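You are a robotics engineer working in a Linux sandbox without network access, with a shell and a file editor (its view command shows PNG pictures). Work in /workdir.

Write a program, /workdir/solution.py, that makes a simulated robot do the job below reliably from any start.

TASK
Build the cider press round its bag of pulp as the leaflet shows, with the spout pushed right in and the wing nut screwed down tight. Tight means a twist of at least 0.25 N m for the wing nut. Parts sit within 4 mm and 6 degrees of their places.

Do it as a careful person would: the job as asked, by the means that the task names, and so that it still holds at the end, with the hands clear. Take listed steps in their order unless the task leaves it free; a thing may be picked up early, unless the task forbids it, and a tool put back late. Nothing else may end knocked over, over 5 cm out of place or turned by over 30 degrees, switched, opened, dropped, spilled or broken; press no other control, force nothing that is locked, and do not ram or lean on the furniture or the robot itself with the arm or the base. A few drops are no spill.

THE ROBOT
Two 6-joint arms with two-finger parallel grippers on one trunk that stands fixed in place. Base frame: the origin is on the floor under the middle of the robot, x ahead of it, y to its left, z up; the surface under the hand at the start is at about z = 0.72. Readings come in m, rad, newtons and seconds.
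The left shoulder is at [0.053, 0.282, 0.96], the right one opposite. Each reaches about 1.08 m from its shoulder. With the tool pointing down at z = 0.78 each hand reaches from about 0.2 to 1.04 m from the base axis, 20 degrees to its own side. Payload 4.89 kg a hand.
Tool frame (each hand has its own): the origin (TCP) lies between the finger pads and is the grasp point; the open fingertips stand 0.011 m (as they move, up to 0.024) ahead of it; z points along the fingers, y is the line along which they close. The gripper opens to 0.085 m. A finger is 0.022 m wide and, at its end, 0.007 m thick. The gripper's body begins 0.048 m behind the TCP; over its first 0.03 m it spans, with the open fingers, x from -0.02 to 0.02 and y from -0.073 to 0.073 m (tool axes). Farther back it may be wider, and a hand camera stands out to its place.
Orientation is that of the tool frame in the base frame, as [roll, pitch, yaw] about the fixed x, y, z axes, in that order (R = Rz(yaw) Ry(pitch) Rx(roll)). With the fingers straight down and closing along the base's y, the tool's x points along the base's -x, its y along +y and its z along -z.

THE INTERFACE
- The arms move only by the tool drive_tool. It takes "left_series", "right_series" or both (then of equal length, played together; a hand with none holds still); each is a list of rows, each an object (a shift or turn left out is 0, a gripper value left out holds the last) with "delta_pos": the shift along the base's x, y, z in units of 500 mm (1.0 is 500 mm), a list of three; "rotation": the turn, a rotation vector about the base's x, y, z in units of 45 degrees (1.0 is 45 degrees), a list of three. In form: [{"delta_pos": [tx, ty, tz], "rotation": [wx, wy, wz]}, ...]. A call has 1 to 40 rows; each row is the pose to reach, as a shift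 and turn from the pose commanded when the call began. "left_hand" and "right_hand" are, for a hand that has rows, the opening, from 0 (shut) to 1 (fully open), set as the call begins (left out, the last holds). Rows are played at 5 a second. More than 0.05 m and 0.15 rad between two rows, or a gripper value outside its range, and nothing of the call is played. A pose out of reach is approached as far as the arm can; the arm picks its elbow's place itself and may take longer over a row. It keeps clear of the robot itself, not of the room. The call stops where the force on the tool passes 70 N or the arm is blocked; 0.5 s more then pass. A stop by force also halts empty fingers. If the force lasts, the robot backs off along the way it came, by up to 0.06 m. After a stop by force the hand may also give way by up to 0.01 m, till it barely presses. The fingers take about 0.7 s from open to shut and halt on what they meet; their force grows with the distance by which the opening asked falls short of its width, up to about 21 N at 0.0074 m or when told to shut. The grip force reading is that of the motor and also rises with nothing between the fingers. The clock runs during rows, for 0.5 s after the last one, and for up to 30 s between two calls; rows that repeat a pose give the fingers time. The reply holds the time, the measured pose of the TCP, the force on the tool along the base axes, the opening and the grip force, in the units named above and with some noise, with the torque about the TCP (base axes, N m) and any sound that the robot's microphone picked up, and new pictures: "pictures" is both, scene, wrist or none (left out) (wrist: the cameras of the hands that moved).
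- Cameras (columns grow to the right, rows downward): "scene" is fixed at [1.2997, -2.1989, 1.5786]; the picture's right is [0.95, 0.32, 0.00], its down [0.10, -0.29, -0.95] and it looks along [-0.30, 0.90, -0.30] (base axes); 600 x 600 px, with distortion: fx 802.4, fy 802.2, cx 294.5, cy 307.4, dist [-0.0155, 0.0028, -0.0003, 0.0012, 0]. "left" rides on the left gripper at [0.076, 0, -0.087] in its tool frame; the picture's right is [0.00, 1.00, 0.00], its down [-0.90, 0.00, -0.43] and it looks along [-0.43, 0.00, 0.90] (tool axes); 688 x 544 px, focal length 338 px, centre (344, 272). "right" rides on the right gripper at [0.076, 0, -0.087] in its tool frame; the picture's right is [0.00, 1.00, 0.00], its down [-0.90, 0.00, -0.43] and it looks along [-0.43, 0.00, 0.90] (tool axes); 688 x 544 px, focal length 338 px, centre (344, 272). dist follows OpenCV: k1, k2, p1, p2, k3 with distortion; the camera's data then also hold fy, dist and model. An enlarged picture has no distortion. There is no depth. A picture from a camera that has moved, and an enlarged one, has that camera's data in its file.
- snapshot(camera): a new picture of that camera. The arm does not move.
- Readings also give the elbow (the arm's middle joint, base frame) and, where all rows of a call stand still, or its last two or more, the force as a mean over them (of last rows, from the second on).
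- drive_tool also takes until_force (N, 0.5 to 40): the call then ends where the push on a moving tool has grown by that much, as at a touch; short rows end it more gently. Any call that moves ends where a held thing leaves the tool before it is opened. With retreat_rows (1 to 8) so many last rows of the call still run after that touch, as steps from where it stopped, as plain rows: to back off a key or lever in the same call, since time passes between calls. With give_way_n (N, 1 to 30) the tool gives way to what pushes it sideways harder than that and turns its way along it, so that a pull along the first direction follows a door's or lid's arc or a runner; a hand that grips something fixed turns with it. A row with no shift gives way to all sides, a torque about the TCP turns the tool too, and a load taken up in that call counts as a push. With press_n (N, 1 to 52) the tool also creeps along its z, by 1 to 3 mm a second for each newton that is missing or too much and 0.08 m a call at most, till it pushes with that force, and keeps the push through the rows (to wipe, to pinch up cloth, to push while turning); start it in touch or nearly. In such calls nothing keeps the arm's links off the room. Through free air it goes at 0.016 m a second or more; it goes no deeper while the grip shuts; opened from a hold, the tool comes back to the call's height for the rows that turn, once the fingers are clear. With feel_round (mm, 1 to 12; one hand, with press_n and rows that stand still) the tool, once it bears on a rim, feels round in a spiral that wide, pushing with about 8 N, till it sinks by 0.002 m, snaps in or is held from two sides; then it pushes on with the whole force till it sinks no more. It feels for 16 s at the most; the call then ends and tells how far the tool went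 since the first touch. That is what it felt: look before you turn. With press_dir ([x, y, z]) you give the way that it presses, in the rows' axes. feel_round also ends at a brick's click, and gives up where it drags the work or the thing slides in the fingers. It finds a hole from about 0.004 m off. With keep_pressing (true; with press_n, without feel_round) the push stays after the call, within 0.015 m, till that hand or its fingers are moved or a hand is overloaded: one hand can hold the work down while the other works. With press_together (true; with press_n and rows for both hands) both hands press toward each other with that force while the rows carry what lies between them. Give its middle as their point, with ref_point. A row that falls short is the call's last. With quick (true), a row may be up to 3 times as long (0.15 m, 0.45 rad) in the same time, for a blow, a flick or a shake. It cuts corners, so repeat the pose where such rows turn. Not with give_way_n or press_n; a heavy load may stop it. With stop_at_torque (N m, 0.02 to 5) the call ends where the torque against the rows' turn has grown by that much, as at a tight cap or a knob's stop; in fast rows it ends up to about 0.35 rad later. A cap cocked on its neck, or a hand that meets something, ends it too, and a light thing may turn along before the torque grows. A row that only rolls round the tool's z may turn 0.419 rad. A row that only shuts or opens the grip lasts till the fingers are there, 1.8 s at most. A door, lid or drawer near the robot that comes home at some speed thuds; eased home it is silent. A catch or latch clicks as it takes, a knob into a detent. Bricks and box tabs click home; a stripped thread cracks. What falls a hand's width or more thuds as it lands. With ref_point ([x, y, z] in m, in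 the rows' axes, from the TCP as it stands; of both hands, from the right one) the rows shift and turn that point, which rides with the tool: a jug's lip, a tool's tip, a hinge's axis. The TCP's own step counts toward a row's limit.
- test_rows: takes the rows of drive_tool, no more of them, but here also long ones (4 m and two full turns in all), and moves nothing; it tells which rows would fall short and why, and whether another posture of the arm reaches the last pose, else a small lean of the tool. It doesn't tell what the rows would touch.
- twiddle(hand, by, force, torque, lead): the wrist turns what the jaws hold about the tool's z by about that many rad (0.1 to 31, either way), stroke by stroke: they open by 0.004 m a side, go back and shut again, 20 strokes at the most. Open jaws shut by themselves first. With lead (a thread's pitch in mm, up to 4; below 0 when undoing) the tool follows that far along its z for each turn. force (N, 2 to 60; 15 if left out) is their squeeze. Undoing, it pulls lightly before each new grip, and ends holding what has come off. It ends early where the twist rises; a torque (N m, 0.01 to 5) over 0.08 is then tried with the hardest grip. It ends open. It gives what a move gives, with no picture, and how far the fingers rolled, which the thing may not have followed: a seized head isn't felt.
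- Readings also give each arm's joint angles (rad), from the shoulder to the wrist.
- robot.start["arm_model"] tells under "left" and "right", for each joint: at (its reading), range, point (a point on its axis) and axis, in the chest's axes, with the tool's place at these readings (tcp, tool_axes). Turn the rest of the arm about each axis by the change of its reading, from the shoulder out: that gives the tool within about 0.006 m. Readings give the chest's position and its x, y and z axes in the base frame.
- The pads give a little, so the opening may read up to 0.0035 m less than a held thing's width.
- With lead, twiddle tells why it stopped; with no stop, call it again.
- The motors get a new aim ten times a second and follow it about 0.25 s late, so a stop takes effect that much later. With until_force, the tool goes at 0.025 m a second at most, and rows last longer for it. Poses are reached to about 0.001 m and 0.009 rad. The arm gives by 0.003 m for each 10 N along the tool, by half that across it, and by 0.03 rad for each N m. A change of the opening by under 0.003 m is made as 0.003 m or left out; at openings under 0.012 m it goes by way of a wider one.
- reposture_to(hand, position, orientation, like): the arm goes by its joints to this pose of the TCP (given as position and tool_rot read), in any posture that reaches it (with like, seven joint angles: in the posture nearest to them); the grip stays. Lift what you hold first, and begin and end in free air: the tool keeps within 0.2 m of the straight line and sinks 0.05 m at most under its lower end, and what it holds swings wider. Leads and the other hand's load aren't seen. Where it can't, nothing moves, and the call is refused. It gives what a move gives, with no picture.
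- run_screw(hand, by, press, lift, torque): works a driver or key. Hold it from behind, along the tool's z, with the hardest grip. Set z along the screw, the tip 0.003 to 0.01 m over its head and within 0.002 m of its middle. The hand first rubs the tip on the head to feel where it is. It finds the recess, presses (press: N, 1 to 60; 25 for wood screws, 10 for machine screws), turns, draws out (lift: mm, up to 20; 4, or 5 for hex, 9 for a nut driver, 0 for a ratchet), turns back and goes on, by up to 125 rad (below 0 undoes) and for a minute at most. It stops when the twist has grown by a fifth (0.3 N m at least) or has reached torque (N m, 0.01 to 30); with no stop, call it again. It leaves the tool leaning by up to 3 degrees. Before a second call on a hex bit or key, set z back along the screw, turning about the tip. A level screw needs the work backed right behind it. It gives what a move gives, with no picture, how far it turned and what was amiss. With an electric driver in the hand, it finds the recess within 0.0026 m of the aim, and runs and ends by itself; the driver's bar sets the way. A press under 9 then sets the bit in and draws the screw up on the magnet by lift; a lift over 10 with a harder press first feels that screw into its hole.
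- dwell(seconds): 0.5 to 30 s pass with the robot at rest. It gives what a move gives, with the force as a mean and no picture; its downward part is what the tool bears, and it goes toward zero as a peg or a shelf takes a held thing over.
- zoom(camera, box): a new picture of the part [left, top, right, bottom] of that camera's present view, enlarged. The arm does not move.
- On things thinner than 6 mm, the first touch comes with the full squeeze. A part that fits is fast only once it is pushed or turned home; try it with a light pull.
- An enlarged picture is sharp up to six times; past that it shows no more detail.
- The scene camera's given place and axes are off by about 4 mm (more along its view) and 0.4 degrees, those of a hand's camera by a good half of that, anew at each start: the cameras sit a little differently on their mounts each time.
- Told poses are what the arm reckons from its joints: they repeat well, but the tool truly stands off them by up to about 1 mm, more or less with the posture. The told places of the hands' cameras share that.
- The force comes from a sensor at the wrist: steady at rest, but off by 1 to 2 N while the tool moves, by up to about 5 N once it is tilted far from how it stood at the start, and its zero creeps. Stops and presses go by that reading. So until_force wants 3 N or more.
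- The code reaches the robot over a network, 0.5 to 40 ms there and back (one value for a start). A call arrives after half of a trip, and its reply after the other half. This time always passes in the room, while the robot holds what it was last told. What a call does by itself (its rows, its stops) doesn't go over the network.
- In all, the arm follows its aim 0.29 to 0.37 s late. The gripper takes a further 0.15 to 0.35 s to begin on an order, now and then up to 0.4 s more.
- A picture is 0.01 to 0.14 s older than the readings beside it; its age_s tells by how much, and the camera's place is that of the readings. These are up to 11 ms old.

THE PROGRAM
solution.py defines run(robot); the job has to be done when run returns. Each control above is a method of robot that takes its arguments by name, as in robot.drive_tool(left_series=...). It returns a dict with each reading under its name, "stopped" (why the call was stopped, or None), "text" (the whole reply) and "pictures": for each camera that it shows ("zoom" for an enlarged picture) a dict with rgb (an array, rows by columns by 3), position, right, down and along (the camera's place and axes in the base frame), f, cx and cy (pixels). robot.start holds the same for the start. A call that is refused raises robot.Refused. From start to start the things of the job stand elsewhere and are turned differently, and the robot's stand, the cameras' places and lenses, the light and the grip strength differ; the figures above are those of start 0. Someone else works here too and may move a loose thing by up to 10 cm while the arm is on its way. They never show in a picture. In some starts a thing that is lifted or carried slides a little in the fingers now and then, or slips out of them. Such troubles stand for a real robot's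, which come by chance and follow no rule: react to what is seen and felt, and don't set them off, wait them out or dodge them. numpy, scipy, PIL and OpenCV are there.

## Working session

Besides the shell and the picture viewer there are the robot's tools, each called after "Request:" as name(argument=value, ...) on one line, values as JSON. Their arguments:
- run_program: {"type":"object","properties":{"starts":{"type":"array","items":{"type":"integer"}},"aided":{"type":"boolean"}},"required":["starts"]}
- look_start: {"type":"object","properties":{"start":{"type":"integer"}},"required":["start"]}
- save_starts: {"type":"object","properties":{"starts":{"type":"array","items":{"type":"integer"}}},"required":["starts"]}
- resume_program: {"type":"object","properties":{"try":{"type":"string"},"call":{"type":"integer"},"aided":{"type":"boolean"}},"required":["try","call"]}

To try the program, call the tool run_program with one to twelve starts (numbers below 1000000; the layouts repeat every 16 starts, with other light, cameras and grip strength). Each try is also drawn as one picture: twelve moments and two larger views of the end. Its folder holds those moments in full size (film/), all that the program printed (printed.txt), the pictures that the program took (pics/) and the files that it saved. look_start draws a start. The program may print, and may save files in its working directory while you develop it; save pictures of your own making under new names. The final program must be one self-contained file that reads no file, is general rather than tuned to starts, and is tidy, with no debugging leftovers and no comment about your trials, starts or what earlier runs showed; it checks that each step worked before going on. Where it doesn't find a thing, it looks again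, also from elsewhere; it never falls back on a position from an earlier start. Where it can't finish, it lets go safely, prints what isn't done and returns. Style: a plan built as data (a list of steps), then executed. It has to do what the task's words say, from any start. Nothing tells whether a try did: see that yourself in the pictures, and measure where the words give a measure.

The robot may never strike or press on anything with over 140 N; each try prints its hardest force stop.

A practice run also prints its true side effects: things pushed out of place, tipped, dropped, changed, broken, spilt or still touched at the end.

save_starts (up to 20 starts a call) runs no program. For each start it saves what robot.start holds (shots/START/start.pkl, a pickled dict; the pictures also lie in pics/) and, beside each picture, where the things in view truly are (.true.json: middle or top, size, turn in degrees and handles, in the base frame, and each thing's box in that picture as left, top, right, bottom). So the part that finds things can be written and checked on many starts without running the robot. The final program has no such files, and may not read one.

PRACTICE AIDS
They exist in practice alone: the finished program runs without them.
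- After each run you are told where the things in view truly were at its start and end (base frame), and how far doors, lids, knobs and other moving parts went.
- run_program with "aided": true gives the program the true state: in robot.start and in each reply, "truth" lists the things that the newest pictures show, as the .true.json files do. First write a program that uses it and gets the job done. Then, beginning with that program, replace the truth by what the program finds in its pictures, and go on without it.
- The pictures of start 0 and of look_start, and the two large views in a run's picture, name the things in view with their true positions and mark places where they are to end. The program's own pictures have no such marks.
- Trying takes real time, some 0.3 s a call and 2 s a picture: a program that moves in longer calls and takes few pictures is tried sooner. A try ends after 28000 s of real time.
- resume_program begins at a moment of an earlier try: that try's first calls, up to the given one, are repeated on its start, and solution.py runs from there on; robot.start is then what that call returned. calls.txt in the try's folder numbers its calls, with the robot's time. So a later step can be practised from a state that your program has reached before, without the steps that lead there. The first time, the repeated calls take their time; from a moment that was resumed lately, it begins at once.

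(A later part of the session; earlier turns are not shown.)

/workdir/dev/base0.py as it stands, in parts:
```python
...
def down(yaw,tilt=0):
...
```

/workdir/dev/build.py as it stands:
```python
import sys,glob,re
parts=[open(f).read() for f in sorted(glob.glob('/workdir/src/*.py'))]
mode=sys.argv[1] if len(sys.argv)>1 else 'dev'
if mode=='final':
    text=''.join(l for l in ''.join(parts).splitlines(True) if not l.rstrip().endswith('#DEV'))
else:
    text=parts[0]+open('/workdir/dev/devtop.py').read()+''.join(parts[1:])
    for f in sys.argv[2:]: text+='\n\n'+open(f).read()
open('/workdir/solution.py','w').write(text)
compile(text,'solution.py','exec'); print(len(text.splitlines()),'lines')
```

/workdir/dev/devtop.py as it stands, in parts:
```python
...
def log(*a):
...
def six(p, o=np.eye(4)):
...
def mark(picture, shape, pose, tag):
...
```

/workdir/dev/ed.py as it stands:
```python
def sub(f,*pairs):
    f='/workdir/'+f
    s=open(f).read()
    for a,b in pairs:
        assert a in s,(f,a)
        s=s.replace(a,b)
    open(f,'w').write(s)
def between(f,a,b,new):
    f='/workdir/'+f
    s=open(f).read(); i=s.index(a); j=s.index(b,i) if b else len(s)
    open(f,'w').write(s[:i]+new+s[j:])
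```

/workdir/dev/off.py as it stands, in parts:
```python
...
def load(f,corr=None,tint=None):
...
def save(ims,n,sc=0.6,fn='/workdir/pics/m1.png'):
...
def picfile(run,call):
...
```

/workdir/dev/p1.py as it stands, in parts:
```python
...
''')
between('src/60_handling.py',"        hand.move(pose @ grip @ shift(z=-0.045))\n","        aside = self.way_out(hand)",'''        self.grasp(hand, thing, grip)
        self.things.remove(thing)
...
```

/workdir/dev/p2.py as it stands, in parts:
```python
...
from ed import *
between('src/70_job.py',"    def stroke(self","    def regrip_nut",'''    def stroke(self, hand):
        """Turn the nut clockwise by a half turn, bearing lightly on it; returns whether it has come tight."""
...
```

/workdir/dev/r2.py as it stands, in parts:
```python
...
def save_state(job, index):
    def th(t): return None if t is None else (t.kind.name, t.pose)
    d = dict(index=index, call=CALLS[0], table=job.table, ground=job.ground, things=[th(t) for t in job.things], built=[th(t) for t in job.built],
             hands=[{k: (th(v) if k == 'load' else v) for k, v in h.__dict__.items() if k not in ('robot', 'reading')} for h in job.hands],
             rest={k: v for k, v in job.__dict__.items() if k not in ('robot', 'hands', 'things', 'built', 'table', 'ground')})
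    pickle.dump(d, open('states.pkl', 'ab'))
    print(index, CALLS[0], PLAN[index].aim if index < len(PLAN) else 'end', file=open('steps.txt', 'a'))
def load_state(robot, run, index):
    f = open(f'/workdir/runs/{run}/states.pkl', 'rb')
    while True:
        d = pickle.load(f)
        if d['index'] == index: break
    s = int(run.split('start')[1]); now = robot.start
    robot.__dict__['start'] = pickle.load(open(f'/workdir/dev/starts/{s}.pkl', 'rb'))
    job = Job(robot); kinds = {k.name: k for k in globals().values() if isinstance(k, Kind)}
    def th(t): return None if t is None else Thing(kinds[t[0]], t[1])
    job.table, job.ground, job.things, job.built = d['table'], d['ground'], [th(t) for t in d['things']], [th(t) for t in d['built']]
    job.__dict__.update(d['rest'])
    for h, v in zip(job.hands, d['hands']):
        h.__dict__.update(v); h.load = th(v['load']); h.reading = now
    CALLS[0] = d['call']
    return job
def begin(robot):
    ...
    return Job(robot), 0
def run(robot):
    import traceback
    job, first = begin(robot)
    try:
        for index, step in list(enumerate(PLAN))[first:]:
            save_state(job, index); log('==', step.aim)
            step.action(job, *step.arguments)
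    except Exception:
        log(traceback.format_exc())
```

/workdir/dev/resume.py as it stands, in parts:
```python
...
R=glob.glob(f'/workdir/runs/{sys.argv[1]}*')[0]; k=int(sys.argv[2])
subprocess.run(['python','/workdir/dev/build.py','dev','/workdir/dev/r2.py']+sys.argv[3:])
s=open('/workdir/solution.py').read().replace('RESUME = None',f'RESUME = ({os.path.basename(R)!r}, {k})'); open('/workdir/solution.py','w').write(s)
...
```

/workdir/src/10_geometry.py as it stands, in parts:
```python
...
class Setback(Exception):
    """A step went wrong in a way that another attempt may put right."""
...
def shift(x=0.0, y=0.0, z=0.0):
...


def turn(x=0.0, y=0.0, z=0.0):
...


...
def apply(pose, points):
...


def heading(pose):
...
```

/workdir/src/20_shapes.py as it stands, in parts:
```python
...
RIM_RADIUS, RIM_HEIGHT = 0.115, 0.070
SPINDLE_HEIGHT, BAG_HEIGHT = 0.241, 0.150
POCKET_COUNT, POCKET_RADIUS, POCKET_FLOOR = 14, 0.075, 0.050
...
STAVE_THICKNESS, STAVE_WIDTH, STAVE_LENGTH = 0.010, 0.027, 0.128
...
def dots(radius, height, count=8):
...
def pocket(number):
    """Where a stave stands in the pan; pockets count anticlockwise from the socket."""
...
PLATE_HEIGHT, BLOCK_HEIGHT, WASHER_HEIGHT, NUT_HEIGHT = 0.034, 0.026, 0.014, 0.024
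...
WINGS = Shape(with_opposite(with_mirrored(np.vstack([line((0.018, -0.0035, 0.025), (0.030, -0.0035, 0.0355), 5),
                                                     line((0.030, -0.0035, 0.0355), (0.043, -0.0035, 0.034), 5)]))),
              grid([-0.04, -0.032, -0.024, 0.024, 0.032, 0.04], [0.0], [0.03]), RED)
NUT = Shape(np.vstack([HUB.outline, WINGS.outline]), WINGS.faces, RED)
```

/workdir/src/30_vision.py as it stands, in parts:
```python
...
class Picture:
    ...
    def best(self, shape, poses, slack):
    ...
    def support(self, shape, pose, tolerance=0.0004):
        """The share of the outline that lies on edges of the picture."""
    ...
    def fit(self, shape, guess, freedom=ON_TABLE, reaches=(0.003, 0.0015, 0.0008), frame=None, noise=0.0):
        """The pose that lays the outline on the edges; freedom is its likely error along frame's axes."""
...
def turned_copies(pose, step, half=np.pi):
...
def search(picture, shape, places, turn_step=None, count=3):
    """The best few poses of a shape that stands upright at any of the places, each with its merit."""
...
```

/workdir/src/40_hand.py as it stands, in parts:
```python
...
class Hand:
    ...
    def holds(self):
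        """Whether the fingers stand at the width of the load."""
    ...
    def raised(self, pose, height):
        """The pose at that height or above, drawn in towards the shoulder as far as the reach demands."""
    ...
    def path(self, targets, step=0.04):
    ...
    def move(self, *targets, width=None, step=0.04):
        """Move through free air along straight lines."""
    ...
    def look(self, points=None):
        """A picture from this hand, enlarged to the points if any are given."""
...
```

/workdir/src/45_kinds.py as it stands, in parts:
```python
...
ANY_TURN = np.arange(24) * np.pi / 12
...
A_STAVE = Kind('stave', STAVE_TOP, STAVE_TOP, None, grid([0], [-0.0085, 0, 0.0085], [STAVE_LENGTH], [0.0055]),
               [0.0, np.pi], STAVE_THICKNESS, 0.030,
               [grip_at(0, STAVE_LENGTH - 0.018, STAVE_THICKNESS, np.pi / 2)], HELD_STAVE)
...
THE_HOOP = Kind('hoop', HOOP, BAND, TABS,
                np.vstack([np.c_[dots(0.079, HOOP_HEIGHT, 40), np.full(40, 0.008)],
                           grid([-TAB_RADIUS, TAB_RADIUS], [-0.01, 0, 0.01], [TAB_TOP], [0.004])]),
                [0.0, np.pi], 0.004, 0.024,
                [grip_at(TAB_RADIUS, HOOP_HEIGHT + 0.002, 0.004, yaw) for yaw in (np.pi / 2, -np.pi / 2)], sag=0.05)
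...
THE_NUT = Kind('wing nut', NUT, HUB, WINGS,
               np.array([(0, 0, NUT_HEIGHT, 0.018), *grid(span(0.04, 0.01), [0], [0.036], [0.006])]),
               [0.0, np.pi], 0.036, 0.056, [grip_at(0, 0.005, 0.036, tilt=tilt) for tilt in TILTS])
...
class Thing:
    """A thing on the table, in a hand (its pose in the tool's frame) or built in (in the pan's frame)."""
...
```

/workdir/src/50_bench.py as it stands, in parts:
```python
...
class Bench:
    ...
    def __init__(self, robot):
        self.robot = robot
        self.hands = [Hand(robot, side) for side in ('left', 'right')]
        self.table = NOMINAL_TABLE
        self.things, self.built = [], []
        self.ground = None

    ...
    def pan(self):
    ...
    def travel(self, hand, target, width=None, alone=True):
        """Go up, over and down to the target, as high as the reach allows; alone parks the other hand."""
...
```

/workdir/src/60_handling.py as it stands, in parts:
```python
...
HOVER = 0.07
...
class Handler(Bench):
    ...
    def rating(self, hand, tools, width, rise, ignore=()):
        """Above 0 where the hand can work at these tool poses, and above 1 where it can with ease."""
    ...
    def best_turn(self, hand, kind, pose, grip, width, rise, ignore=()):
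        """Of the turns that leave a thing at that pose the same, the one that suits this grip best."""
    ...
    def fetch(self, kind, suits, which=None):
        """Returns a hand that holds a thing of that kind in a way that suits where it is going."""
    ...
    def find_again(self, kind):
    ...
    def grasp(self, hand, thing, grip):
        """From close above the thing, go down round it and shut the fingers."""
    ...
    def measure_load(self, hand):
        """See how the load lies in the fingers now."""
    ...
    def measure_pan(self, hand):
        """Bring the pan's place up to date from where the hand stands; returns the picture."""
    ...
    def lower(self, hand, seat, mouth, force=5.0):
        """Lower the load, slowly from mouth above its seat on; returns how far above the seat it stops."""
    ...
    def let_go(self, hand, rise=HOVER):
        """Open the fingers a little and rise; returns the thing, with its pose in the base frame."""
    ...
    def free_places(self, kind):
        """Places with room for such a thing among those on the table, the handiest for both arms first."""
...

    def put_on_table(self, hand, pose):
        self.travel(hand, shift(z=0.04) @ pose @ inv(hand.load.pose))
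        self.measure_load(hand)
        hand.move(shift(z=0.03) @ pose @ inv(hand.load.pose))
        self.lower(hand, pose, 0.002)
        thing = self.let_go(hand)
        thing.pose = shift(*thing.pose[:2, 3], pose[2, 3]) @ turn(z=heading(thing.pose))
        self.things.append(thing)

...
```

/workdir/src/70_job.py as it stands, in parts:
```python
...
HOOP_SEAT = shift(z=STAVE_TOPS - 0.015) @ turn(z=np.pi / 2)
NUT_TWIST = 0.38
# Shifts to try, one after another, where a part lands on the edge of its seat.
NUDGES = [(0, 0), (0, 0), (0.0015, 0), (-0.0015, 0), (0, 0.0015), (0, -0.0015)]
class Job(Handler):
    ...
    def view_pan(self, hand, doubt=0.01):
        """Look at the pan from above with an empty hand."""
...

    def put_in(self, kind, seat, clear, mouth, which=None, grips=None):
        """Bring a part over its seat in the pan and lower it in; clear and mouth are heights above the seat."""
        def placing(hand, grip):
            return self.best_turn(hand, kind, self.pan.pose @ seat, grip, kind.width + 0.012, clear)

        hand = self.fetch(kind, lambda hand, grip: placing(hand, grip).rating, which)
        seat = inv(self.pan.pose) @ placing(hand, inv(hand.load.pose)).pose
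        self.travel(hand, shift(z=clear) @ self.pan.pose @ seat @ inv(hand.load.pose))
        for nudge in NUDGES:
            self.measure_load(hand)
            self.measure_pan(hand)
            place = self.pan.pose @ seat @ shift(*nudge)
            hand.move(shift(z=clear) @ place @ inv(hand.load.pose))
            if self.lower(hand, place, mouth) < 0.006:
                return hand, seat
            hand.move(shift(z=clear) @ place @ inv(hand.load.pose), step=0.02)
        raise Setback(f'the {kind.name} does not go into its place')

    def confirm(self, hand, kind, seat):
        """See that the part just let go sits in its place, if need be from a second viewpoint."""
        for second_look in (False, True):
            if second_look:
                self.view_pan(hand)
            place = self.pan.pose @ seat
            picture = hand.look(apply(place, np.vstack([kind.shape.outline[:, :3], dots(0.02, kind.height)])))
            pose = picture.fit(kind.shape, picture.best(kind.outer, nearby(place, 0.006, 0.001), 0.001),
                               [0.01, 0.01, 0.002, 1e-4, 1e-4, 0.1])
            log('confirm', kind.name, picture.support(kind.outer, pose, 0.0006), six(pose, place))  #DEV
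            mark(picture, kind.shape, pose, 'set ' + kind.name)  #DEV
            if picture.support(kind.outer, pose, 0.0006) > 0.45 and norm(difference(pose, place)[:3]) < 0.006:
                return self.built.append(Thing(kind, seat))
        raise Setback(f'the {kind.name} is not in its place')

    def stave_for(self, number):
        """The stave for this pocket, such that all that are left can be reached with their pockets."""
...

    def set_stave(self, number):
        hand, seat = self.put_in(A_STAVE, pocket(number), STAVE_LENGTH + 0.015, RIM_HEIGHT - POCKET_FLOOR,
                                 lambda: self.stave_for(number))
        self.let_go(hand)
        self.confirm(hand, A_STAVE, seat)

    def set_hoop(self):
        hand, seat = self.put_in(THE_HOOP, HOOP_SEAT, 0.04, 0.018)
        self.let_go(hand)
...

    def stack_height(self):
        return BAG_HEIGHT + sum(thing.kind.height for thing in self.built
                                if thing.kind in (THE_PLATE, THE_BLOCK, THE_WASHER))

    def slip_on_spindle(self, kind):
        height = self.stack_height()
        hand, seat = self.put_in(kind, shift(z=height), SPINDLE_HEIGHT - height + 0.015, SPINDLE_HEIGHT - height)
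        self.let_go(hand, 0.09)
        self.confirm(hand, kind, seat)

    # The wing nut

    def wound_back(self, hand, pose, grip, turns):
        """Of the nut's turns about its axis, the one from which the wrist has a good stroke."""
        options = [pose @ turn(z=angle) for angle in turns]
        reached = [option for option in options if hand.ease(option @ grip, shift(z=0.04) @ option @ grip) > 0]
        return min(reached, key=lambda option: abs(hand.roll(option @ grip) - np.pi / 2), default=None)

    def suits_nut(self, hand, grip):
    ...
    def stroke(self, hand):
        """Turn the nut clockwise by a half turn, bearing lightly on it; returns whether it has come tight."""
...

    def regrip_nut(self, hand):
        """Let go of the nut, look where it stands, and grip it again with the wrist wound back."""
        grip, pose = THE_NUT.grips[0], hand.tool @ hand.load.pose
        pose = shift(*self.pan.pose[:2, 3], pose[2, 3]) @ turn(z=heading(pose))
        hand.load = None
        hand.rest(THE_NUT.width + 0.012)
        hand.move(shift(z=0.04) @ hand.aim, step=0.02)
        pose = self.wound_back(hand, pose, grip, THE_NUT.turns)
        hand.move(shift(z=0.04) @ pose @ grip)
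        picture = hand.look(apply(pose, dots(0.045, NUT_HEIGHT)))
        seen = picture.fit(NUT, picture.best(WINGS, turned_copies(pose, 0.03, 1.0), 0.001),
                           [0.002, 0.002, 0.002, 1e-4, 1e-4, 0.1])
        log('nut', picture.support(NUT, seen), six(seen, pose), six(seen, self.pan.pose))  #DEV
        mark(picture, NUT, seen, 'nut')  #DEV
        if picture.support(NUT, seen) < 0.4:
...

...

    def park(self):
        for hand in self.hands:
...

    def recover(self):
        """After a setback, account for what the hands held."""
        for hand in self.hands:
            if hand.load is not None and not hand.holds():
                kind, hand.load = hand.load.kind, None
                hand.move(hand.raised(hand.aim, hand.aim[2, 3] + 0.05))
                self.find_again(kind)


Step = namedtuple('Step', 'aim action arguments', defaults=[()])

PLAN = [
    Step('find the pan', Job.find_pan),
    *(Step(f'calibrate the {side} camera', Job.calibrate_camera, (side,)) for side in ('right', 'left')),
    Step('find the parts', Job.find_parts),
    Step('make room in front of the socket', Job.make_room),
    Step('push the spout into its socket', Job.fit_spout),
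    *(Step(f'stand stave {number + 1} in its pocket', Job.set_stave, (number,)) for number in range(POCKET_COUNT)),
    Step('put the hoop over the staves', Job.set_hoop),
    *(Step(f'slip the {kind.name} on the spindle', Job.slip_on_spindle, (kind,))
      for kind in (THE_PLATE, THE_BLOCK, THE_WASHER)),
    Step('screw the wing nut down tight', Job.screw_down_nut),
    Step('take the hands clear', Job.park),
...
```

```bash
cd /workdir && cut -c1-230 runs/015_start0/log.txt | tail -n +8 | sed 's/stopped in row/ST/' | tail -42; tail -8 runs/015_start0/trace.txt | head -1 | cut -c1-300
```

```text
[468] stroke [-0.9, 1.2, 232.3, 6.8, 7.0, -1191.5] [-3.3, 5.3, 5.8] [-0.05, 0.04, 0.07] 0.036 None
[473] nut 0.7833 [-0.2, 0.0, -0.0, -0.0, 0.0, 3.3] [0.0, -0.2, 232.3, -0.0, -0.0, 1953.4]
[478] stroke [-0.8, 1.3, 231.3, 1.7, 1.4, -1165.5] [-5.7, 4.0, 3.9] [-0.06, 0.02, 0.07] 0.036 None
[483] nut 0.7833 [-0.0, 0.0, 0.3, 0.0, 0.0, 13.0] [-0.0, -0.0, 231.6, -0.0, 0.0, 1989.1]
[488] stroke [-0.6, 0.8, 230.4, 3.2, 4.2, -1128.5] [-5.2, 1.2, 4.2] [-0.11, 0.0, 0.07] 0.036 None
[493] nut 0.7167 [-0.1, 0.2, 0.1, -0.0, 0.0, 6.2] [-0.2, -0.2, 230.4, -0.0, -0.0, 2019.3]
[498] stroke [-0.8, 1.1, 229.0, 1.4, -0.9, -1099.5] [-2.4, 2.7, 4.0] [-0.13, 0.02, 0.07] 0.036 None
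[503] nut 0.775 [-0.1, 0.1, 0.5, -0.0, 0.0, 3.8] [-0.0, -0.2, 229.6, -0.0, -0.0, 2045.9]
[508] stroke [-0.7, 1.1, 228.2, 1.4, -1.0, -1203.5] [-3.2, 5.1, 5.8] [-0.07, 0.04, 0.07] 0.036 None
[513] nut 0.725 [-0.1, 0.2, 0.2, -0.0, 0.0, 10.1] [-0.1, -0.2, 228.4, -0.0, -0.0, 1948.3]
[518] stroke [-0.8, 0.9, 227.3, -5.5, -1.4, -1169.5] [-2.6, 3.0, 4.9] [-0.17, -0.01, 0.06] 0.036 None
[523] nut 0.725 [-0.2, 0.1, 0.3, -0.0, 0.0, 8.1] [-0.0, -0.2, 227.5, -0.0, 0.0, 1980.2]
[528] stroke [-0.8, 0.9, 226.0, 0.3, -2.7, -1137.5] [-1.8, 2.9, 3.8] [-0.15, -0.08, 0.08] 0.036 None
[533] nut 0.7333 [-0.1, -0.1, 0.5, 0.0, 0.0, 7.3] [0.2, -0.1, 226.5, -0.0, 0.0, 2011.4]
[538] stroke [-0.4, 0.7, 224.8, 2.4, 4.8, -1165.5] [-5.1, 1.6, 4.6] [-0.11, -0.06, 0.04] 0.036 None
[543] nut 0.725 [-0.3, 0.1, 0.6, -0.0, 0.0, 11.8] [0.0, -0.3, 225.4, -0.0, -0.0, 1987.9]
[548] stroke [-0.8, 1.2, 224.0, 3.7, -5.1, -1191.5] [-2.3, 6.0, 4.3] [-0.05, 0.01, 0.05] 0.036 None
[553] nut 0.7333 [-0.3, -0.0, 0.5, -0.0, 0.0, 12.7] [0.1, -0.2, 224.5, -0.0, -0.0, 1962.8]
[557] stroke [-0.7, 0.1, 222.3, 4.1, -2.2, 1408.7] [-0.8, 1.2, 0.3] [-0.14, -0.09, -0.21] 0.0347 ST 12 (right hand): the torque grew by the amount asked; the commanded pose is now the measured one
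[558] fine [-0.7, 0.1, 222.3, 4.1, -2.2, 1393.7] [-0.32, 0.77, -0.08] [-0.14, -0.17, 0.26] 0.0347
[559] fine [-0.7, 0.1, 222.3, 4.1, -2.3, 1365.7] [-0.35, 0.38, -0.21] [-0.11, -0.09, 0.35] 0.0347
[560] fine [-0.7, 0.3, 222.3, 4.7, -3.2, 1333.7] [-0.27, 0.81, -0.08] [-0.09, -0.07, 0.36] 0.0347
[561] fine [-0.7, 0.4, 222.3, 4.6, -3.2, 1307.7] [-0.24, 0.87, -0.23] [-0.11, 0.0, 0.34] 0.0354
[562] fine [-0.7, 0.4, 222.3, 4.6, -3.3, 1272.7] [0.06, 0.86, -0.33] [-0.14, -0.09, 0.32] 0.0357
[563] fine [-0.7, 0.5, 222.2, 4.5, -3.3, 1244.7] [-0.17, 0.93, -0.21] [-0.14, -0.03, 0.31] 0.0357
[564] fine [-0.7, 0.5, 222.2, 2.7, -4.6, 1216.7] [0.05, 1.21, -0.32] [-0.24, -0.03, 0.29] 0.0357
[565] fine [-0.7, 0.6, 222.2, 2.6, -4.6, 1181.7] [-0.05, 1.0, -0.23] [-0.22, -0.07, 0.26] 0.036
[566] fine [-0.7, 0.6, 222.2, 5.0, 3.2, 1152.7] [-0.06, 1.11, -0.24] [-0.22, -0.15, 0.23] 0.036
[567] fine [-0.7, 0.6, 222.2, 5.0, 3.1, 1122.7] [-0.13, 1.05, -0.32] [-0.19, -0.17, 0.19] 0.036
[568] fine [-0.6, 0.6, 222.2, 4.3, 0.2, 1092.7] [-0.11, 0.96, -0.13] [-0.18, -0.11, 0.19] 0.036
[569] fine [-0.6, 0.3, 222.5, 4.3, 0.1, 1061.7] [0.05, 0.95, -0.06] [-0.16, -0.05, 0.17] 0.036
[570] fine [-0.9, -0.1, 222.5, 4.3, 0.0, 1028.7] [-1.42, 1.74, -0.12] [-0.2, -0.1, 0.14] 0.036
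[571] fine [-0.9, -0.0, 222.5, 4.3, -0.0, 993.7] [-0.09, 0.92, -0.43] [-0.13, -0.05, 0.14] 0.0357
[572] fine [-0.8, 0.0, 222.5, 2.4, -1.1, 971.7] [0.13, 0.91, -0.23] [-0.12, -0.04, 0.09] 0.0357
[573] fine [-0.8, 0.1, 222.5, 2.4, -1.1, 933.7] [-0.06, 1.14, -0.22] [-0.25, -0.12, 0.04] 0.0357
[574] fine [-0.8, 0.1, 222.5, 2.4, -1.1, 907.7] [-0.38, 1.09, -0.16] [-0.12, 0.01, 0.03] 0.0354
[575] fine [-0.8, -0.0, 222.5, 2.4, -1.2, 876.7] [-0.33, 0.97, -0.25] [-0.17, -0.07, 0.01] 0.0354
[576] fine [-0.9, 0.1, 222.6, 9.2, -3.8, 848.7] [-0.34, 1.17, -0.39] [-0.15, -0.06, 0.08] 0.0347
[577] fine [-0.8, 0.5, 222.4, 9.1, -3.9, 822.7] [-0.13, 1.04, -0.28] [-0.15, -0.05, 0.31] 0.0347
[578] fine [-0.9, 0.5, 222.4, 8.9, 1.5, 796.7] [-0.22, 0.77, -0.28] [-0.21, -0.12, 0.43] 0.0347
[581] confirm wing nut 0.85 [0.0, -0.7, 2.5, -0.0, -0.0, -0.2]
[581] == take the hands clear
[575] t 1163.0 right [0.4711, -0.0784, 0.9706] [3.14, 0.002, -2.185] w 0.0354 F [-0.33, 0.97, -0.25] M [-0.17, -0.07, 0.01] {} None []
```

```bash
cd /workdir && cat > dev/p3.py <<'E'
import sys; sys.path.insert(0,'/workdir/dev')
from ed import *
between('src/70_job.py',"    def regrip_nut","    def park",'''    def leave_nut(self, hand):
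        """Let go of the nut on the spindle; returns its pose in the pan's frame."""
        pose = inv(self.pan.pose) @ self.let_go(hand, 0.04).pose
        return shift(z=pose[2, 3]) @ turn(z=heading(pose))

    def start_nut(self):
        hand = self.fetch(THE_NUT, self.suits_nut)
        top = self.wound_back(hand, self.pan.pose @ shift(z=SPINDLE_HEIGHT), inv(hand.load.pose), ANY_TURN)
        self.put_in(hand, inv(self.pan.pose) @ top, 0.02, 0.003, -0.002)
        self.stroke(hand)
        self.confirm(hand, THE_NUT, self.leave_nut(hand))

    def tighten_nut(self):
        nut, grip = self.built[-1], THE_NUT.grips[0]
        hand = min(self.hands, key=lambda hand: norm(hand.aim[:2, 3] - self.pan.pose[:2, 3]))
        for _ in range(MOST_STROKES):
            pose = self.wound_back(hand, self.pan.pose @ nut.pose, grip, THE_NUT.turns)
            self.travel(hand, shift(z=0.04) @ pose @ grip, THE_NUT.width + 0.014)
            picture = hand.look(apply(pose, dots(0.045, NUT_HEIGHT)))
            seen = picture.fit(NUT, picture.best(WINGS, turned_copies(pose, 0.03, np.pi / 2), 0.001),
                               [0.002, 0.002, 0.002, 1e-4, 1e-4, 0.1])
            log('nut', picture.support(NUT, seen), six(seen, pose), six(seen, self.pan.pose))  #DEV
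            mark(picture, NUT, seen, 'nut')  #DEV
            if picture.support(NUT, seen) < 0.4:
                self.view_pan(hand)
                raise Setback('the wing nut is not where it was left')
            self.grasp(hand, Thing(THE_NUT, self.wound_back(hand, seen, grip, THE_NUT.turns)), grip)
            tight = self.stroke(hand)
            nut.pose = self.leave_nut(hand)
            if tight:
                if nut.pose[2, 3] > self.stack_height() + 0.004:
                    raise Setback('the wing nut binds above the washer')
                return
        raise Setback('the wing nut does not come tight')

''')
between('src/70_job.py',"    def put_in(self","    def confirm(self",'''    def put_in(self, hand, seat, clear, mouth, play=0.006):
        """Bring the load over its seat in the pan and lower it to within play; all are heights above the seat."""
        self.travel(hand, shift(z=clear) @ self.pan.pose @ seat @ inv(hand.load.pose))
        for nudge in NUDGES:
            self.measure_load(hand)
            self.measure_pan(hand)
            place = self.pan.pose @ seat @ shift(*nudge)
            hand.move(shift(z=clear) @ place @ inv(hand.load.pose))
            if self.lower(hand, place, mouth) < play:
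                return
            hand.move(shift(z=clear) @ place @ inv(hand.load.pose), step=0.02)
        raise Setback(f'the {hand.load.kind.name} does not go into its place')

    def build_in(self, kind, seat, clear, mouth, which=None):
        """Fetch a part, set it on its seat from above and see that it sits there."""
        def placing(hand, grip):
            return self.best_turn(hand, kind, self.pan.pose @ seat, grip, kind.width + 0.012, clear)

        hand = self.fetch(kind, lambda hand, grip: placing(hand, grip).rating, which)
        seat = inv(self.pan.pose) @ placing(hand, inv(hand.load.pose)).pose
        self.put_in(hand, seat, clear, mouth)
        self.let_go(hand, max(HOVER, mouth))
        self.confirm(hand, kind, seat)

''')
between('src/70_job.py',"    def set_stave(self","    def stack_height",'''    def set_stave(self, number):
        self.build_in(A_STAVE, pocket(number), STAVE_LENGTH + 0.015, RIM_HEIGHT - POCKET_FLOOR,
                      lambda: self.stave_for(number))

    def set_hoop(self):
        self.build_in(THE_HOOP, HOOP_SEAT, 0.04, 0.018)

''')
between('src/70_job.py',"        hand, seat = self.put_in(kind, shift(z=height)","    # The wing nut",'''        self.build_in(kind, shift(z=height), SPINDLE_HEIGHT - height + 0.015, SPINDLE_HEIGHT - height)

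''')
between('src/70_job.py',"    def recover(self","Step = namedtuple",'''    def recover(self):
        """After a setback, lift the hands off whatever they touch, and look for what they have lost."""
        for hand in self.hands:
            if hand.load is not None and not hand.holds():
                self.lost.add(hand.load.kind)
                hand.load = None
            elif hand.load is not None and any(thing.kind is hand.load.kind is THE_NUT for thing in self.built):
                self.built[-1].pose = self.leave_nut(hand)
            hand.move(hand.raised(hand.aim, min(hand.aim[2, 3] + 0.04, self.table + 0.4)), step=0.02)
        for kind in list(self.lost):
            self.find_again(kind)
            self.lost.remove(kind)

    def withdraw(self):
        """Set down what the hands still hold, and take them clear."""
        for hand in self.hands:
            if hand.load is not None and hand.holds():
                self.put_on_table(hand, self.free_pose(hand))
        self.park()


''')
sub('src/70_job.py',("    Step('screw the wing nut down tight', Job.screw_down_nut),","    Step('start the wing nut on the spindle', Job.start_nut),\n    Step('screw the wing nut down tight', Job.tighten_nut),"),
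("NUT_TWIST = 0.38","NUT_TWIST, MOST_STROKES = 0.38, 20"))
open('/workdir/src/70_job.py','a').write('''ATTEMPTS = 5


def succeeds(job, step):
    for attempt in range(ATTEMPTS):
        try:
            if attempt:
                job.recover()
            step.action(job, *step.arguments)
            return True
        except (Setback, job.robot.Refused) as setback:
            print(f'Setback while trying to {step.aim}: {setback}.')
            log('SETBACK', setback)  #DEV
    return False


def run(robot):
    job = Job(robot)
    for index, step in enumerate(PLAN):
        if not succeeds(job, step):
            succeeds(job, Step('let go safely', Job.withdraw))
            print('Not done:', '; '.join(step.aim for step in PLAN[index:]) + '.')
            return
    print('The press is built, and its wing nut is tight.')
''')
sub('src/50_bench.py',("self.ground = None","self.ground, self.lost = None, set()"))
sub('src/60_handling.py',("    def put_on_table(self",'''    def free_pose(self, hand):
        """Where this hand can set its load down."""
        kind, grip = hand.load.kind, inv(hand.load.pose)
        for place, angle in product(self.free_places(kind), ANY_TURN[::3]):
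            if self.rating(hand, [shift(*place) @ turn(z=angle) @ grip], kind.opening, HOVER) > 1:
                return shift(*place) @ turn(z=angle)
        raise Setback(f'there is no free place for the {kind.name}')

    def put_on_table(self'''))
between('dev/r2.py',"def run(robot)",None,'''def run(robot):
    import traceback
    job, first = begin(robot)
    try:
        for index, step in list(enumerate(PLAN))[first:]:
            save_state(job, index); log('==', step.aim)
            if not succeeds(job, step):
                log('FAILED', step.aim); print('FAILED', step.aim)
                succeeds(job, Step('let go safely', Job.withdraw))
                return
        log('ALL DONE'); print('ALL DONE')
    except Exception:
        log('CRASH', traceback.format_exc()); print('CRASH')
''')
sub('dev/r2.py',("for k, v in job.__dict__.items() if k not in ('robot', 'hands', 'things', 'built', 'table', 'ground')","for k, v in job.__dict__.items() if k not in ('robot', 'hands', 'things', 'built', 'table', 'ground', 'lost')"))
E
python dev/p3.py && python dev/build.py dev dev/r2.py && cat > dev/sum.py <<'E'
import sys,glob,re
for a in sys.argv[1:]:
  for R in sorted(glob.glob(f'/workdir/runs/{a}*')):
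    step=''; print('##',R.split('/')[-1])
    L=open(R+'/log.txt').read().split('\n')
    for i,l in enumerate(L):
        if '] ==' in l: step=l.split('== ')[1]
        if re.search('SETBACK|FAILED|ALL DONE|CRASH|NOTE',l): print('  ',l[:170],'|',step)
        if 'CRASH' in l: print('\n'.join(x[:150] for x in L[-7:]))
E
```

```text
1548 lines
```

Request:
run_program(starts=[1,2,3,15])

```text
start 1: the program ran to its end; ended at 1167 s after 565 calls; force stops 0; side effects: none; picture: runs/016_start1/film.png
truly, at the start (base frame, m): press pan middle [0.577, -0.145, 0.84], turned 75.0 degrees; oak stave middle [0.494, -0.528, 0.79], turned 163.0 degrees; oak stave middle [0.51, -0.472, 0.79], turned 163.0 degrees; oak stave middle [0.527, -0.416, 0.79], turned 163.0 degrees; oak stave middle [0.544, -0.361, 0.79], turned 163.0 degrees; oak stave middle [0.448, -0.484, 0.79], turned 163.0 degrees; oak stave middle [0.465, -0.428, 0.79], turned 163.0 degrees; oak stave middle [0.482, -0.373, 0.79], turned 163.0 degrees; oak stave middle [0.57, 0.107, 0.79], turned -152.0 degrees; oak stave middle [0.543, 0.158, 0.79], turned -152.0 degrees; oak stave middle [0.515, 0.209, 0.79], turned -152.0 degrees; oak stave middle [0.488, 0.26, 0.79], turned -152.0 degrees; oak stave middle [0.507, 0.106, 0.79], turned -152.0 degrees; oak stave middle [0.48, 0.157, 0.79], turned -152.0 degrees; oak stave middle [0.452, 0.209, 0.79], turned -152.0 degrees; basket hoop middle [0.687, -0.582, 0.741], turned 9.0 degrees
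truly, at the end (base frame, m): press pan middle [0.572, -0.144, 0.84], turned 75.0 degrees; oak stave middle [0.491, -0.171, 0.834], turned 24.0 degrees; oak stave middle [0.511, -0.198, 0.834], turned -130.0 degrees; oak stave middle [0.578, -0.068, 0.834], turned 75.0 degrees; oak stave middle [0.541, -0.213, 0.834], turned -105.0 degrees; oak stave middle [0.574, -0.215, 0.834], turned -79.0 degrees; oak stave middle [0.604, -0.201, 0.834], turned 127.0 degrees; oak stave middle [0.626, -0.175, 0.834], turned -28.0 degrees; oak stave middle [0.634, -0.143, 0.834], turned -1.0 degrees; oak stave middle [0.515, -0.081, 0.834], turned -53.0 degrees; oak stave middle [0.493, -0.106, 0.834], turned -28.0 degrees; oak stave middle [0.546, -0.067, 0.834], turned 101.0 degrees; oak stave middle [0.609, -0.084, 0.834], turned 49.0 degrees; oak stave middle [0.628, -0.111, 0.834], turned -156.0 degrees; oak stave middle [0.485, -0.138, 0.834], turned -2.0 degrees; basket hoop middle [0.56, -0.141, 0.903], turned -104.0 degrees
Setback while trying to calibrate the left camera: the pan is not where it was.
ALL DONE

start 2: the program ran to its end; ended at 1163 s after 555 calls; force stops 0; side effects: none; picture: runs/016_start2/film.png
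truly, at the start (base frame, m): press pan middle [0.442, -0.096, 0.84], turned -4.0 degrees; oak stave middle [0.609, -0.521, 0.79], turned -179.0 degrees; oak stave middle [0.608, -0.463, 0.79], turned -179.0 degrees; oak stave middle [0.607, -0.405, 0.79], turned -179.0 degrees; oak stave middle [0.606, -0.347, 0.79], turned -179.0 degrees; oak stave middle [0.553, -0.494, 0.79], turned -179.0 degrees; oak stave middle [0.552, -0.436, 0.79], turned -179.0 degrees; oak stave middle [0.55, -0.378, 0.79], turned -179.0 degrees; oak stave middle [0.579, 0.111, 0.79], turned 179.0 degrees; oak stave middle [0.581, 0.169, 0.79], turned 179.0 degrees; oak stave middle [0.582, 0.227, 0.79], turned 179.0 degrees; oak stave middle [0.583, 0.285, 0.79], turned 179.0 degrees; oak stave middle [0.524, 0.141, 0.79], turned 179.0 degrees; oak stave middle [0.525, 0.199, 0.79], turned 179.0 degrees; oak stave middle [0.527, 0.257, 0.79], turned 179.0 degrees; basket hoop middle [0.764, -0.374, 0.741], turned 22.0 degrees
truly, at the end (base frame, m): press pan middle [0.443, -0.091, 0.84], turned -4.0 degrees; oak stave middle [0.509, -0.116, 0.834], turned 150.0 degrees; oak stave middle [0.519, -0.084, 0.834], turned 176.0 degrees; oak stave middle [0.486, -0.14, 0.834], turned 124.0 degrees; oak stave middle [0.513, -0.051, 0.834], turned -159.0 degrees; oak stave middle [0.455, -0.153, 0.834], turned 99.0 degrees; oak stave middle [0.393, -0.134, 0.834], turned 47.0 degrees; oak stave middle [0.422, -0.15, 0.834], turned 73.0 degrees; oak stave middle [0.466, -0.006, 0.834], turned 73.0 degrees; oak stave middle [0.433, -0.004, 0.834], turned -81.0 degrees; oak stave middle [0.401, -0.016, 0.834], turned -56.0 degrees; oak stave middle [0.379, -0.041, 0.834], turned -30.0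 degrees; oak stave middle [0.369, -0.073, 0.834], turned -4.0 degrees; oak stave middle [0.495, -0.024, 0.834], turned 48.0 degrees; oak stave middle [0.374, -0.106, 0.834], turned 21.0 degrees; basket hoop middle [0.445, -0.078, 0.903], turned 176.0 degrees
ALL DONE

start 3: the program ran to its end; ended at 159 s after 84 calls; force stops 0; side effects: none; picture: runs/016_start3/film.png
truly, at the start (base frame, m): press pan middle [0.526, -0.144, 0.84], turned -89.0 degrees; oak stave middle [0.506, -0.505, 0.79], turned 166.0 degrees; oak stave middle [0.52, -0.448, 0.79], turned 166.0 degrees; oak stave middle [0.534, -0.392, 0.79], turned 166.0 degrees; oak stave middle [0.548, -0.336, 0.79], turned 166.0 degrees; oak stave middle [0.459, -0.463, 0.79], turned 166.0 degrees; oak stave middle [0.473, -0.407, 0.79], turned 166.0 degrees; oak stave middle [0.487, -0.35, 0.79], turned 166.0 degrees; oak stave middle [0.454, 0.091, 0.79], turned 154.0 degrees; oak stave middle [0.479, 0.144, 0.79], turned 154.0 degrees; oak stave middle [0.504, 0.196, 0.79], turned 154.0 degrees; oak stave middle [0.529, 0.248, 0.79], turned 154.0 degrees; oak stave middle [0.416, 0.142, 0.79], turned 154.0 degrees; oak stave middle [0.441, 0.194, 0.79], turned 154.0 degrees; oak stave middle [0.466, 0.246, 0.79], turned 154.0 degrees; basket hoop middle [0.705, -0.544, 0.741], turned 17.0 degrees
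truly, at the end (base frame, m): press pan middle [0.526, -0.144, 0.84], turned -89.0 degrees; oak stave middle [0.506, -0.505, 0.79], turned 166.0 degrees; oak stave middle [0.52, -0.448, 0.79], turned 166.0 degrees; oak stave middle [0.534, -0.392, 0.79], turned 166.0 degrees; oak stave middle [0.548, -0.336, 0.79], turned 166.0 degrees; oak stave middle [0.459, -0.463, 0.79], turned 166.0 degrees; oak stave middle [0.473, -0.407, 0.79], turned 166.0 degrees; oak stave middle [0.487, -0.35, 0.79], turned 166.0 degrees; oak stave middle [0.454, 0.091, 0.79], turned 154.0 degrees; oak stave middle [0.479, 0.144, 0.79], turned 154.0 degrees; oak stave middle [0.504, 0.196, 0.79], turned 154.0 degrees; oak stave middle [0.529, 0.248, 0.79], turned 154.0 degrees; oak stave middle [0.416, 0.142, 0.79], turned 154.0 degrees; oak stave middle [0.441, 0.194, 0.79], turned 154.0 degrees; oak stave middle [0.466, 0.246, 0.79], turned 154.0 degrees; basket hoop middle [0.705, -0.544, 0.741], turned 17.0 degrees
Setback while trying to push the spout into its socket: the left hand did not get where it was sent (None).
Setback while trying to push the spout into its socket: the left hand did not get where it was sent (None).
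Setback while trying to push the spout into its socket: the left hand did not get where it was sent (None).
Setback while trying to push the spout into its socket: the left hand did not get where it was sent (None).
Setback while trying to push the spout into its socket: the left hand did not get where it was sent (None).
FAILED push the spout into its socket

start 15: the program ran to its end; ended at 133 s after 79 calls; force stops 0; side effects: none; picture: runs/016_start15/film.png
truly, at the start (base frame, m): press pan middle [0.684, -0.173, 0.84], turned 2.0 degrees; oak stave middle [0.742, -0.529, 0.79], turned 179.0 degrees; oak stave middle [0.743, -0.471, 0.79], turned 179.0 degrees; oak stave middle [0.744, -0.413, 0.79], turned 179.0 degrees; oak stave middle [0.745, -0.355, 0.79], turned 179.0 degrees; oak stave middle [0.687, -0.499, 0.79], turned 179.0 degrees; oak stave middle [0.688, -0.441, 0.79], turned 179.0 degrees; oak stave middle [0.689, -0.383, 0.79], turned 179.0 degrees; oak stave middle [0.607, 0.055, 0.79], turned -176.0 degrees; oak stave middle [0.603, 0.113, 0.79], turned -176.0 degrees; oak stave middle [0.599, 0.171, 0.79], turned -176.0 degrees; oak stave middle [0.594, 0.228, 0.79], turned -176.0 degrees; oak stave middle [0.549, 0.08, 0.79], turned -176.0 degrees; oak stave middle [0.545, 0.137, 0.79], turned -176.0 degrees; oak stave middle [0.541, 0.195, 0.79], turned -176.0 degrees; basket hoop middle [0.89, -0.596, 0.741], turned 19.0 degrees
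truly, at the end (base frame, m): press pan middle [0.628, -0.116, 0.84], turned 1.0 degrees; oak stave middle [0.742, -0.529, 0.79], turned 179.0 degrees; oak stave middle [0.743, -0.471, 0.79], turned 179.0 degrees; oak stave middle [0.744, -0.413, 0.79], turned 179.0 degrees; oak stave middle [0.745, -0.355, 0.79], turned 179.0 degrees; oak stave middle [0.687, -0.499, 0.79], turned 179.0 degrees; oak stave middle [0.688, -0.441, 0.79], turned 179.0 degrees; oak stave middle [0.689, -0.383, 0.79], turned 179.0 degrees; oak stave middle [0.607, 0.055, 0.79], turned -176.0 degrees; oak stave middle [0.603, 0.113, 0.79], turned -176.0 degrees; oak stave middle [0.599, 0.171, 0.79], turned -176.0 degrees; oak stave middle [0.594, 0.228, 0.79], turned -176.0 degrees; oak stave middle [0.549, 0.08, 0.79], turned -176.0 degrees; oak stave middle [0.545, 0.137, 0.79], turned -176.0 degrees; oak stave middle [0.541, 0.195, 0.79], turned -176.0 degrees; basket hoop middle [0.89, -0.596, 0.741], turned 19.0 degrees
Setback while trying to calibrate the right camera: the pan is not where it was.
Setback while trying to make room in front of the socket: there is no room in front of the socket.
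Setback while trying to make room in front of the socket: there is no room in front of the socket.
Setback while trying to make room in front of the socket: there is no room in front of the socket.
Setback while trying to make room in front of the socket: there is no room in front of the socket.
Setback while trying to make room in front of the socket: there is no room in front of the socket.
FAILED make room in front of the socket
```

```bash
cd /workdir && python dev/sum.py 016 017 018 019
```

```text
## 016_start1
   [30] SETBACK the pan is not where it was | calibrate the left camera
   [565] ALL DONE | take the hands clear
## 016_start15
   [15] SETBACK the pan is not where it was | calibrate the right camera
   [69] SETBACK there is no room in front of the socket | make room in front of the socket
   [71] SETBACK there is no room in front of the socket | make room in front of the socket
   [73] SETBACK there is no room in front of the socket | make room in front of the socket
   [75] SETBACK there is no room in front of the socket | make room in front of the socket
   [77] SETBACK there is no room in front of the socket | make room in front of the socket
   [77] FAILED make room in front of the socket | make room in front of the socket
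## 016_start2
   [555] ALL DONE | take the hands clear
## 016_start3
   [70] SETBACK the left hand did not get where it was sent (None) | push the spout into its socket
   [71] SETBACK the left hand did not get where it was sent (None) | push the spout into its socket
   [72] SETBACK the left hand did not get where it was sent (None) | push the spout into its socket
   [73] SETBACK the left hand did not get where it was sent (None) | push the spout into its socket
   [74] SETBACK the left hand did not get where it was sent (None) | push the spout into its socket
   [74] FAILED push the spout into its socket | push the spout into its socket
```

```bash
cd /workdir && echo S1; sed -n 1,22p runs/016_start1/log.txt | cut -c1-170; echo S3; sed -n '/== make room/,$p' runs/016_start3/log.txt | cut -c1-170 | head -14; tail -22 runs/016_start3/trace.txt | head -8 | cut -c1-200; echo S15; cut -c1-220 runs/016_start15/log.txt | grep -v "cal view\|slots"| head -30
```

```text
S1
[0] == find the pan
[4] spot pan right 0.6461 0.5688 0.6474 [566.2, -141.6, 720.0, 0.0, -0.0, -249.2]
[4] == calibrate the right camera
[6] cal view right 0.9917 0.5636 [-1.1, -0.8, 0.9, -2.4, 1.9, -1.3]
[8] cal view right 0.75 0.552 [-0.6, -1.0, 0.5, -0.9, -0.8, -1.5]
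[10] cal view right 1.0 0.5665 [-0.0, 0.2, 0.8, 1.1, 2.0, -0.8]
[12] cal view right 0.7833 0.5578 [-1.3, 0.6, 0.9, 0.9, 2.9, 0.2]
[14] cal view right 0.8667 0.5723 [-1.5, 0.3, 1.0, 1.0, 2.3, -0.8]
[14] cal right [[0.4339, -0.191, 0.6873, 1.8584, 0.2174, -1.0332], [-0.8021, -0.0532, 0.0099, -0.0017, 0.0092, -0.0486]] strays [0.5685, 0.5226, 0.3657, 0.5087, 0.399, 0.
[14] == calibrate the left camera
[18] cal view left 0.9917 0.5694 [-0.4, 2.3, -4.9, 2.3, 2.9, -3.7]
[20] cal view left 0.7833 0.5434 [-1.9, -0.3, -5.7, 0.4, 7.8, -3.4]
[22] cal view left 1.0 0.578 [-3.0, -4.7, -4.1, -4.1, 3.3, -1.9]
[24] cal view left 0.3 0.2081 [4.5, -8.5, -5.7, 15.9, 0.1, 18.4]
[26] cal view left 0.0667 0.0867 [2.3, 6.9, -1.5, -0.1, -1.8, -72.4]
[30] spot pan right 0.6381 0.5736 0.6474 [564.9, -141.5, 720.0, 0.0, -0.0, -249.1]
[30] SETBACK the pan is not where it was
[36] cal view left 1.0 0.5751 [-0.1, 2.4, -5.0, 2.6, 3.6, -3.7]
[38] cal view left 0.7833 0.5376 [-1.6, 0.2, -5.8, -0.1, 7.7, -3.9]
[40] cal view left 1.0 0.5723 [-2.3, -4.4, -4.0, -4.0, 2.8, -2.5]
[42] cal view left 0.3 0.1908 [4.9, -7.6, -4.9, 11.6, 9.5, 10.4]
[44] cal view left 0.9 0.6012 [5.0, -1.1, -3.9, 1.0, -3.6, -3.1]
S3
[55] == make room in front of the socket
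[55] == push the spout into its socket
[55] choice spout 1.1011 left [-9.5, 0.0, 26.6, 0.0, 0.0, 3141.6] [687.5, 124.8, 720.0, -0.0, -0.0, 2845.0]
[57] close spout 1.0 [1.2, 1.1, 0.0, 0.0, 0.0, -0.5]
[62] fingers spout 0.8977 0.8409 [0.2, -1.1, -0.4, -0.0, -6.8, 1.5] [0.3, -1.2, -0.5, 0.0, -8.6, 4.0]
[65] view pan right 0.925 [0.4, -1.6, -0.0, 0.0, 0.0, -3.1]
[65] backstop 1.0719 [-129.9, 0.0, 80.0, -157.0, 0.0, 3137.7]
[68] backstop at [3.6, 0.2, 0.6, 3.0, -4.0, 6.2] [0.8, 0.5, -0.7]
[70] SETBACK the left hand did not get where it was sent (None)
[71] SETBACK the left hand did not get where it was sent (None)
[72] SETBACK the left hand did not get where it was sent (None)
[73] SETBACK the left hand did not get where it was sent (None)
[74] SETBACK the left hand did not get where it was sent (None)
[74] FAILED push the spout into its socket
[60] t 103.8 left [0.6957, 0.121, 0.7468] [-3.141, -0.002, 2.839] w 0.0241 F [0.31, 0.23, 0.04] M [0.01, 0.03, 0.0] {'left_hand': 0.0} None []
[61] t 105.6 left [0.6955, 0.1212, 0.7768] [-3.141, -0.002, 2.839] w 0.0241 F [0.7, 0.4, -0.9] M [-0.06, 0.08, -0.01] {} None []
[63] t 110.8 left [0.3904, 0.4196, 1.1993] [3.14, 0.003, -3.137] w 0.0241 F [-0.3, 0.61, -0.42] M [-0.02, 0.05, 0.0] {} None []
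[64] t 113.9 right [0.5269, -0.1538, 1.0401] [-3.14, 0.101, -2.625] w 0.0853 F [1.06, 0.75, -0.08] M [0.0, 0.1, 0.0] {'right_hand': 1.0} None []
[66] t 118.4 right [0.6796, -0.1432, 0.8402] [-3.14, -0.096, -3.126] w 0.0 F [0.0, 0.4, 0.2] M [-0.09, -0.01, 0.0] {'right_hand': 0.0} None []
[67] t 121.3 right [0.68, -0.1423, 0.7999] [-3.138, -0.096, -3.135] w 0.0 F [0.3, 0.6, 0.0] M [-0.11, 0.02, 0.01] {'until_force': 5} None []
[68] t 125.4 right [0.6662, -0.1427, 0.7998] [-3.138, -0.096, -3.135] w 0.0 F [0.8, 0.5, -0.7] M [-0.08, 0.06, 0.01] {'until_force': 4} stopped in row 18 (right hand): the force on the tool changed by
[69] t 130.9 left [0.3533, -0.1037, 0.9882] [3.14, -0.004, 0.27] w 0.0241 F [0.6, 0.8, -0.6] M [-0.11, 0.09, 0.0] {} None []
S15
[0] == find the pan
[4] spot pan right 0.6578 0.4833 0.2861 [682.9, -158.1, 720.0, 0.0, 0.0, -1519.0]
[4] == calibrate the right camera
[11] spot pan right 0.6594 0.4389 0.2861 [628.0, -100.9, 720.0, -0.0, -0.0, -1549.1]
[15] spot pan left 0.6183 0.55 0.3584 [627.7, -104.7, 720.0, 0.0, 0.0, -1559.0]
[15] SETBACK the pan is not where it was
[28] cal right [[-0.913, -1.7321, 4.9979, -2.526, 0.5919, -0.4438], [-1.3158, 1.2499, -0.3402, 0.0063, 0.008, 2.4794]] strays [0.5599, 0.4612, 0.3684, 0.3825, 0.3031, 0.2266]
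[28] == calibrate the left camera
[39] cal left [[1.8577, -0.2086, -1.6542, -1.0256, 1.4546, -2.9347], [0.0123, -1.1278, -0.5772, 0.0061, 0.0143, 2.1745]] strays [0.1456, 0.1326, 0.5491, 0.1938, 0.3141, 0.2308]
[39] == find the parts
[43] spot rack right 0.5528 0.49 0.6125 [716.8, -440.5, 719.5, -0.0, 0.0, 3125.8]
[44] spot rack right 0.3642 0.2133 0.4 [571.2, 139.3, 719.5, 0.0, 0.0, -3064.0]
[48] spot rack left 0.7696 0.4583 0.4375 [572.7, 139.8, 719.5, 0.0, -0.0, -3064.7]
[58] spot hoop right 0.6724 0.7161 0.6208 [891.4, -596.5, 719.5, -0.0, -0.0, 335.2]
[59] spot plate right 0.6512 0.8865 0.9539 [760.1, 206.6, 719.5, 0.0, -0.0, 0.6]
[60] spot wing nut right 0.7368 0.8021 0.8333 [903.8, 50.7, 719.5, 0.0, -0.0, -2405.2]
[61] spot block right 0.8067 0.9125 0.85 [953.4, -187.5, 719.5, 0.0, -0.0, 19.0]
[62] spot spout right 0.8347 0.9886 0.9886 [862.4, -119.3, 719.5, -0.0, -0.0, 2468.8]
[69] spot washer right 0.8988 1.0 1.0 [623.5, -414.6, 719.5, -0.0, -0.0, 18.1]
[69] == make room in front of the socket
[69] room []
[69] SETBACK there is no room in front of the socket
[71] room []
[71] SETBACK there is no room in front of the socket
[73] room []
[73] SETBACK there is no room in front of the socket
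[75] room []
[75] SETBACK there is no room in front of the socket
[77] room []
[77] SETBACK there is no room in front of the socket
```

```bash
cd /workdir && tail -22 runs/016_start3/trace.txt | sed -n 8,12p | cut -c1-420; python - <<'E'
import sys; sys.path.insert(0,'/workdir/dev')
from off import *
ims=[cv2.imread(picfile('016_start1',c))[:,:,::-1] for c in (24,26,42,44)]
ims+=[cv2.resize(cv2.imread(f)[:,:,::-1],(688,544)) for f in (sorted(glob.glob('/workdir/runs/016_start3/film/*'))[k] for k in (9,10))]
save([cv2.resize(i,(688,544)) for i in ims],3,0.6)
E
```

```text
[69] t 130.9 left [0.3533, -0.1037, 0.9882] [3.14, -0.004, 0.27] w 0.0241 F [0.6, 0.8, -0.6] M [-0.11, 0.09, 0.0] {} None []
[70] t 131.8 left [0.3521, -0.1175, 0.983] [3.138, -0.003, 0.188] w 0.0241 F [0.7, 0.3, -0.5] M [-0.05, 0.11, 0.0] {} None ['left hand out of reach, approached as far as the arm can: row 1 (row 1: the arm would meet the other arm; short by 0.009 m and 0.052 rad)']
[71] t 132.6 left [0.3519, -0.1174, 0.988] [3.138, -0.003, 0.188] w 0.0241 F [0.2, 0.4, -0.6] M [-0.05, 0.05, -0.01] {} None ['left hand out of reach, approached as far as the arm can: row 1 (row 1: the arm would meet the other arm; short by 0.015 m and 0.0 rad)']
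[72] t 133.5 left [0.352, -0.1174, 0.9878] [3.138, -0.003, 0.188] w 0.0241 F [0.4, 0.4, -0.8] M [-0.05, 0.07, 0.0] {} None ['left hand out of reach, approached as far as the arm can: row 1 (row 1: the arm would meet the other arm; short by 0.013 m and 0.0 rad)']
[73] t 134.3 left [0.352, -0.1175, 0.9878] [3.138, -0.003, 0.188] w 0.0241 F [0.5, 0.1, -0.7] M [-0.01, 0.07, 0.0] {} None ['left hand out of reach, approached as far as the arm can: row 1 (row 1: the arm would meet the other arm; short by 0.013 m and 0.0 rad)']
```

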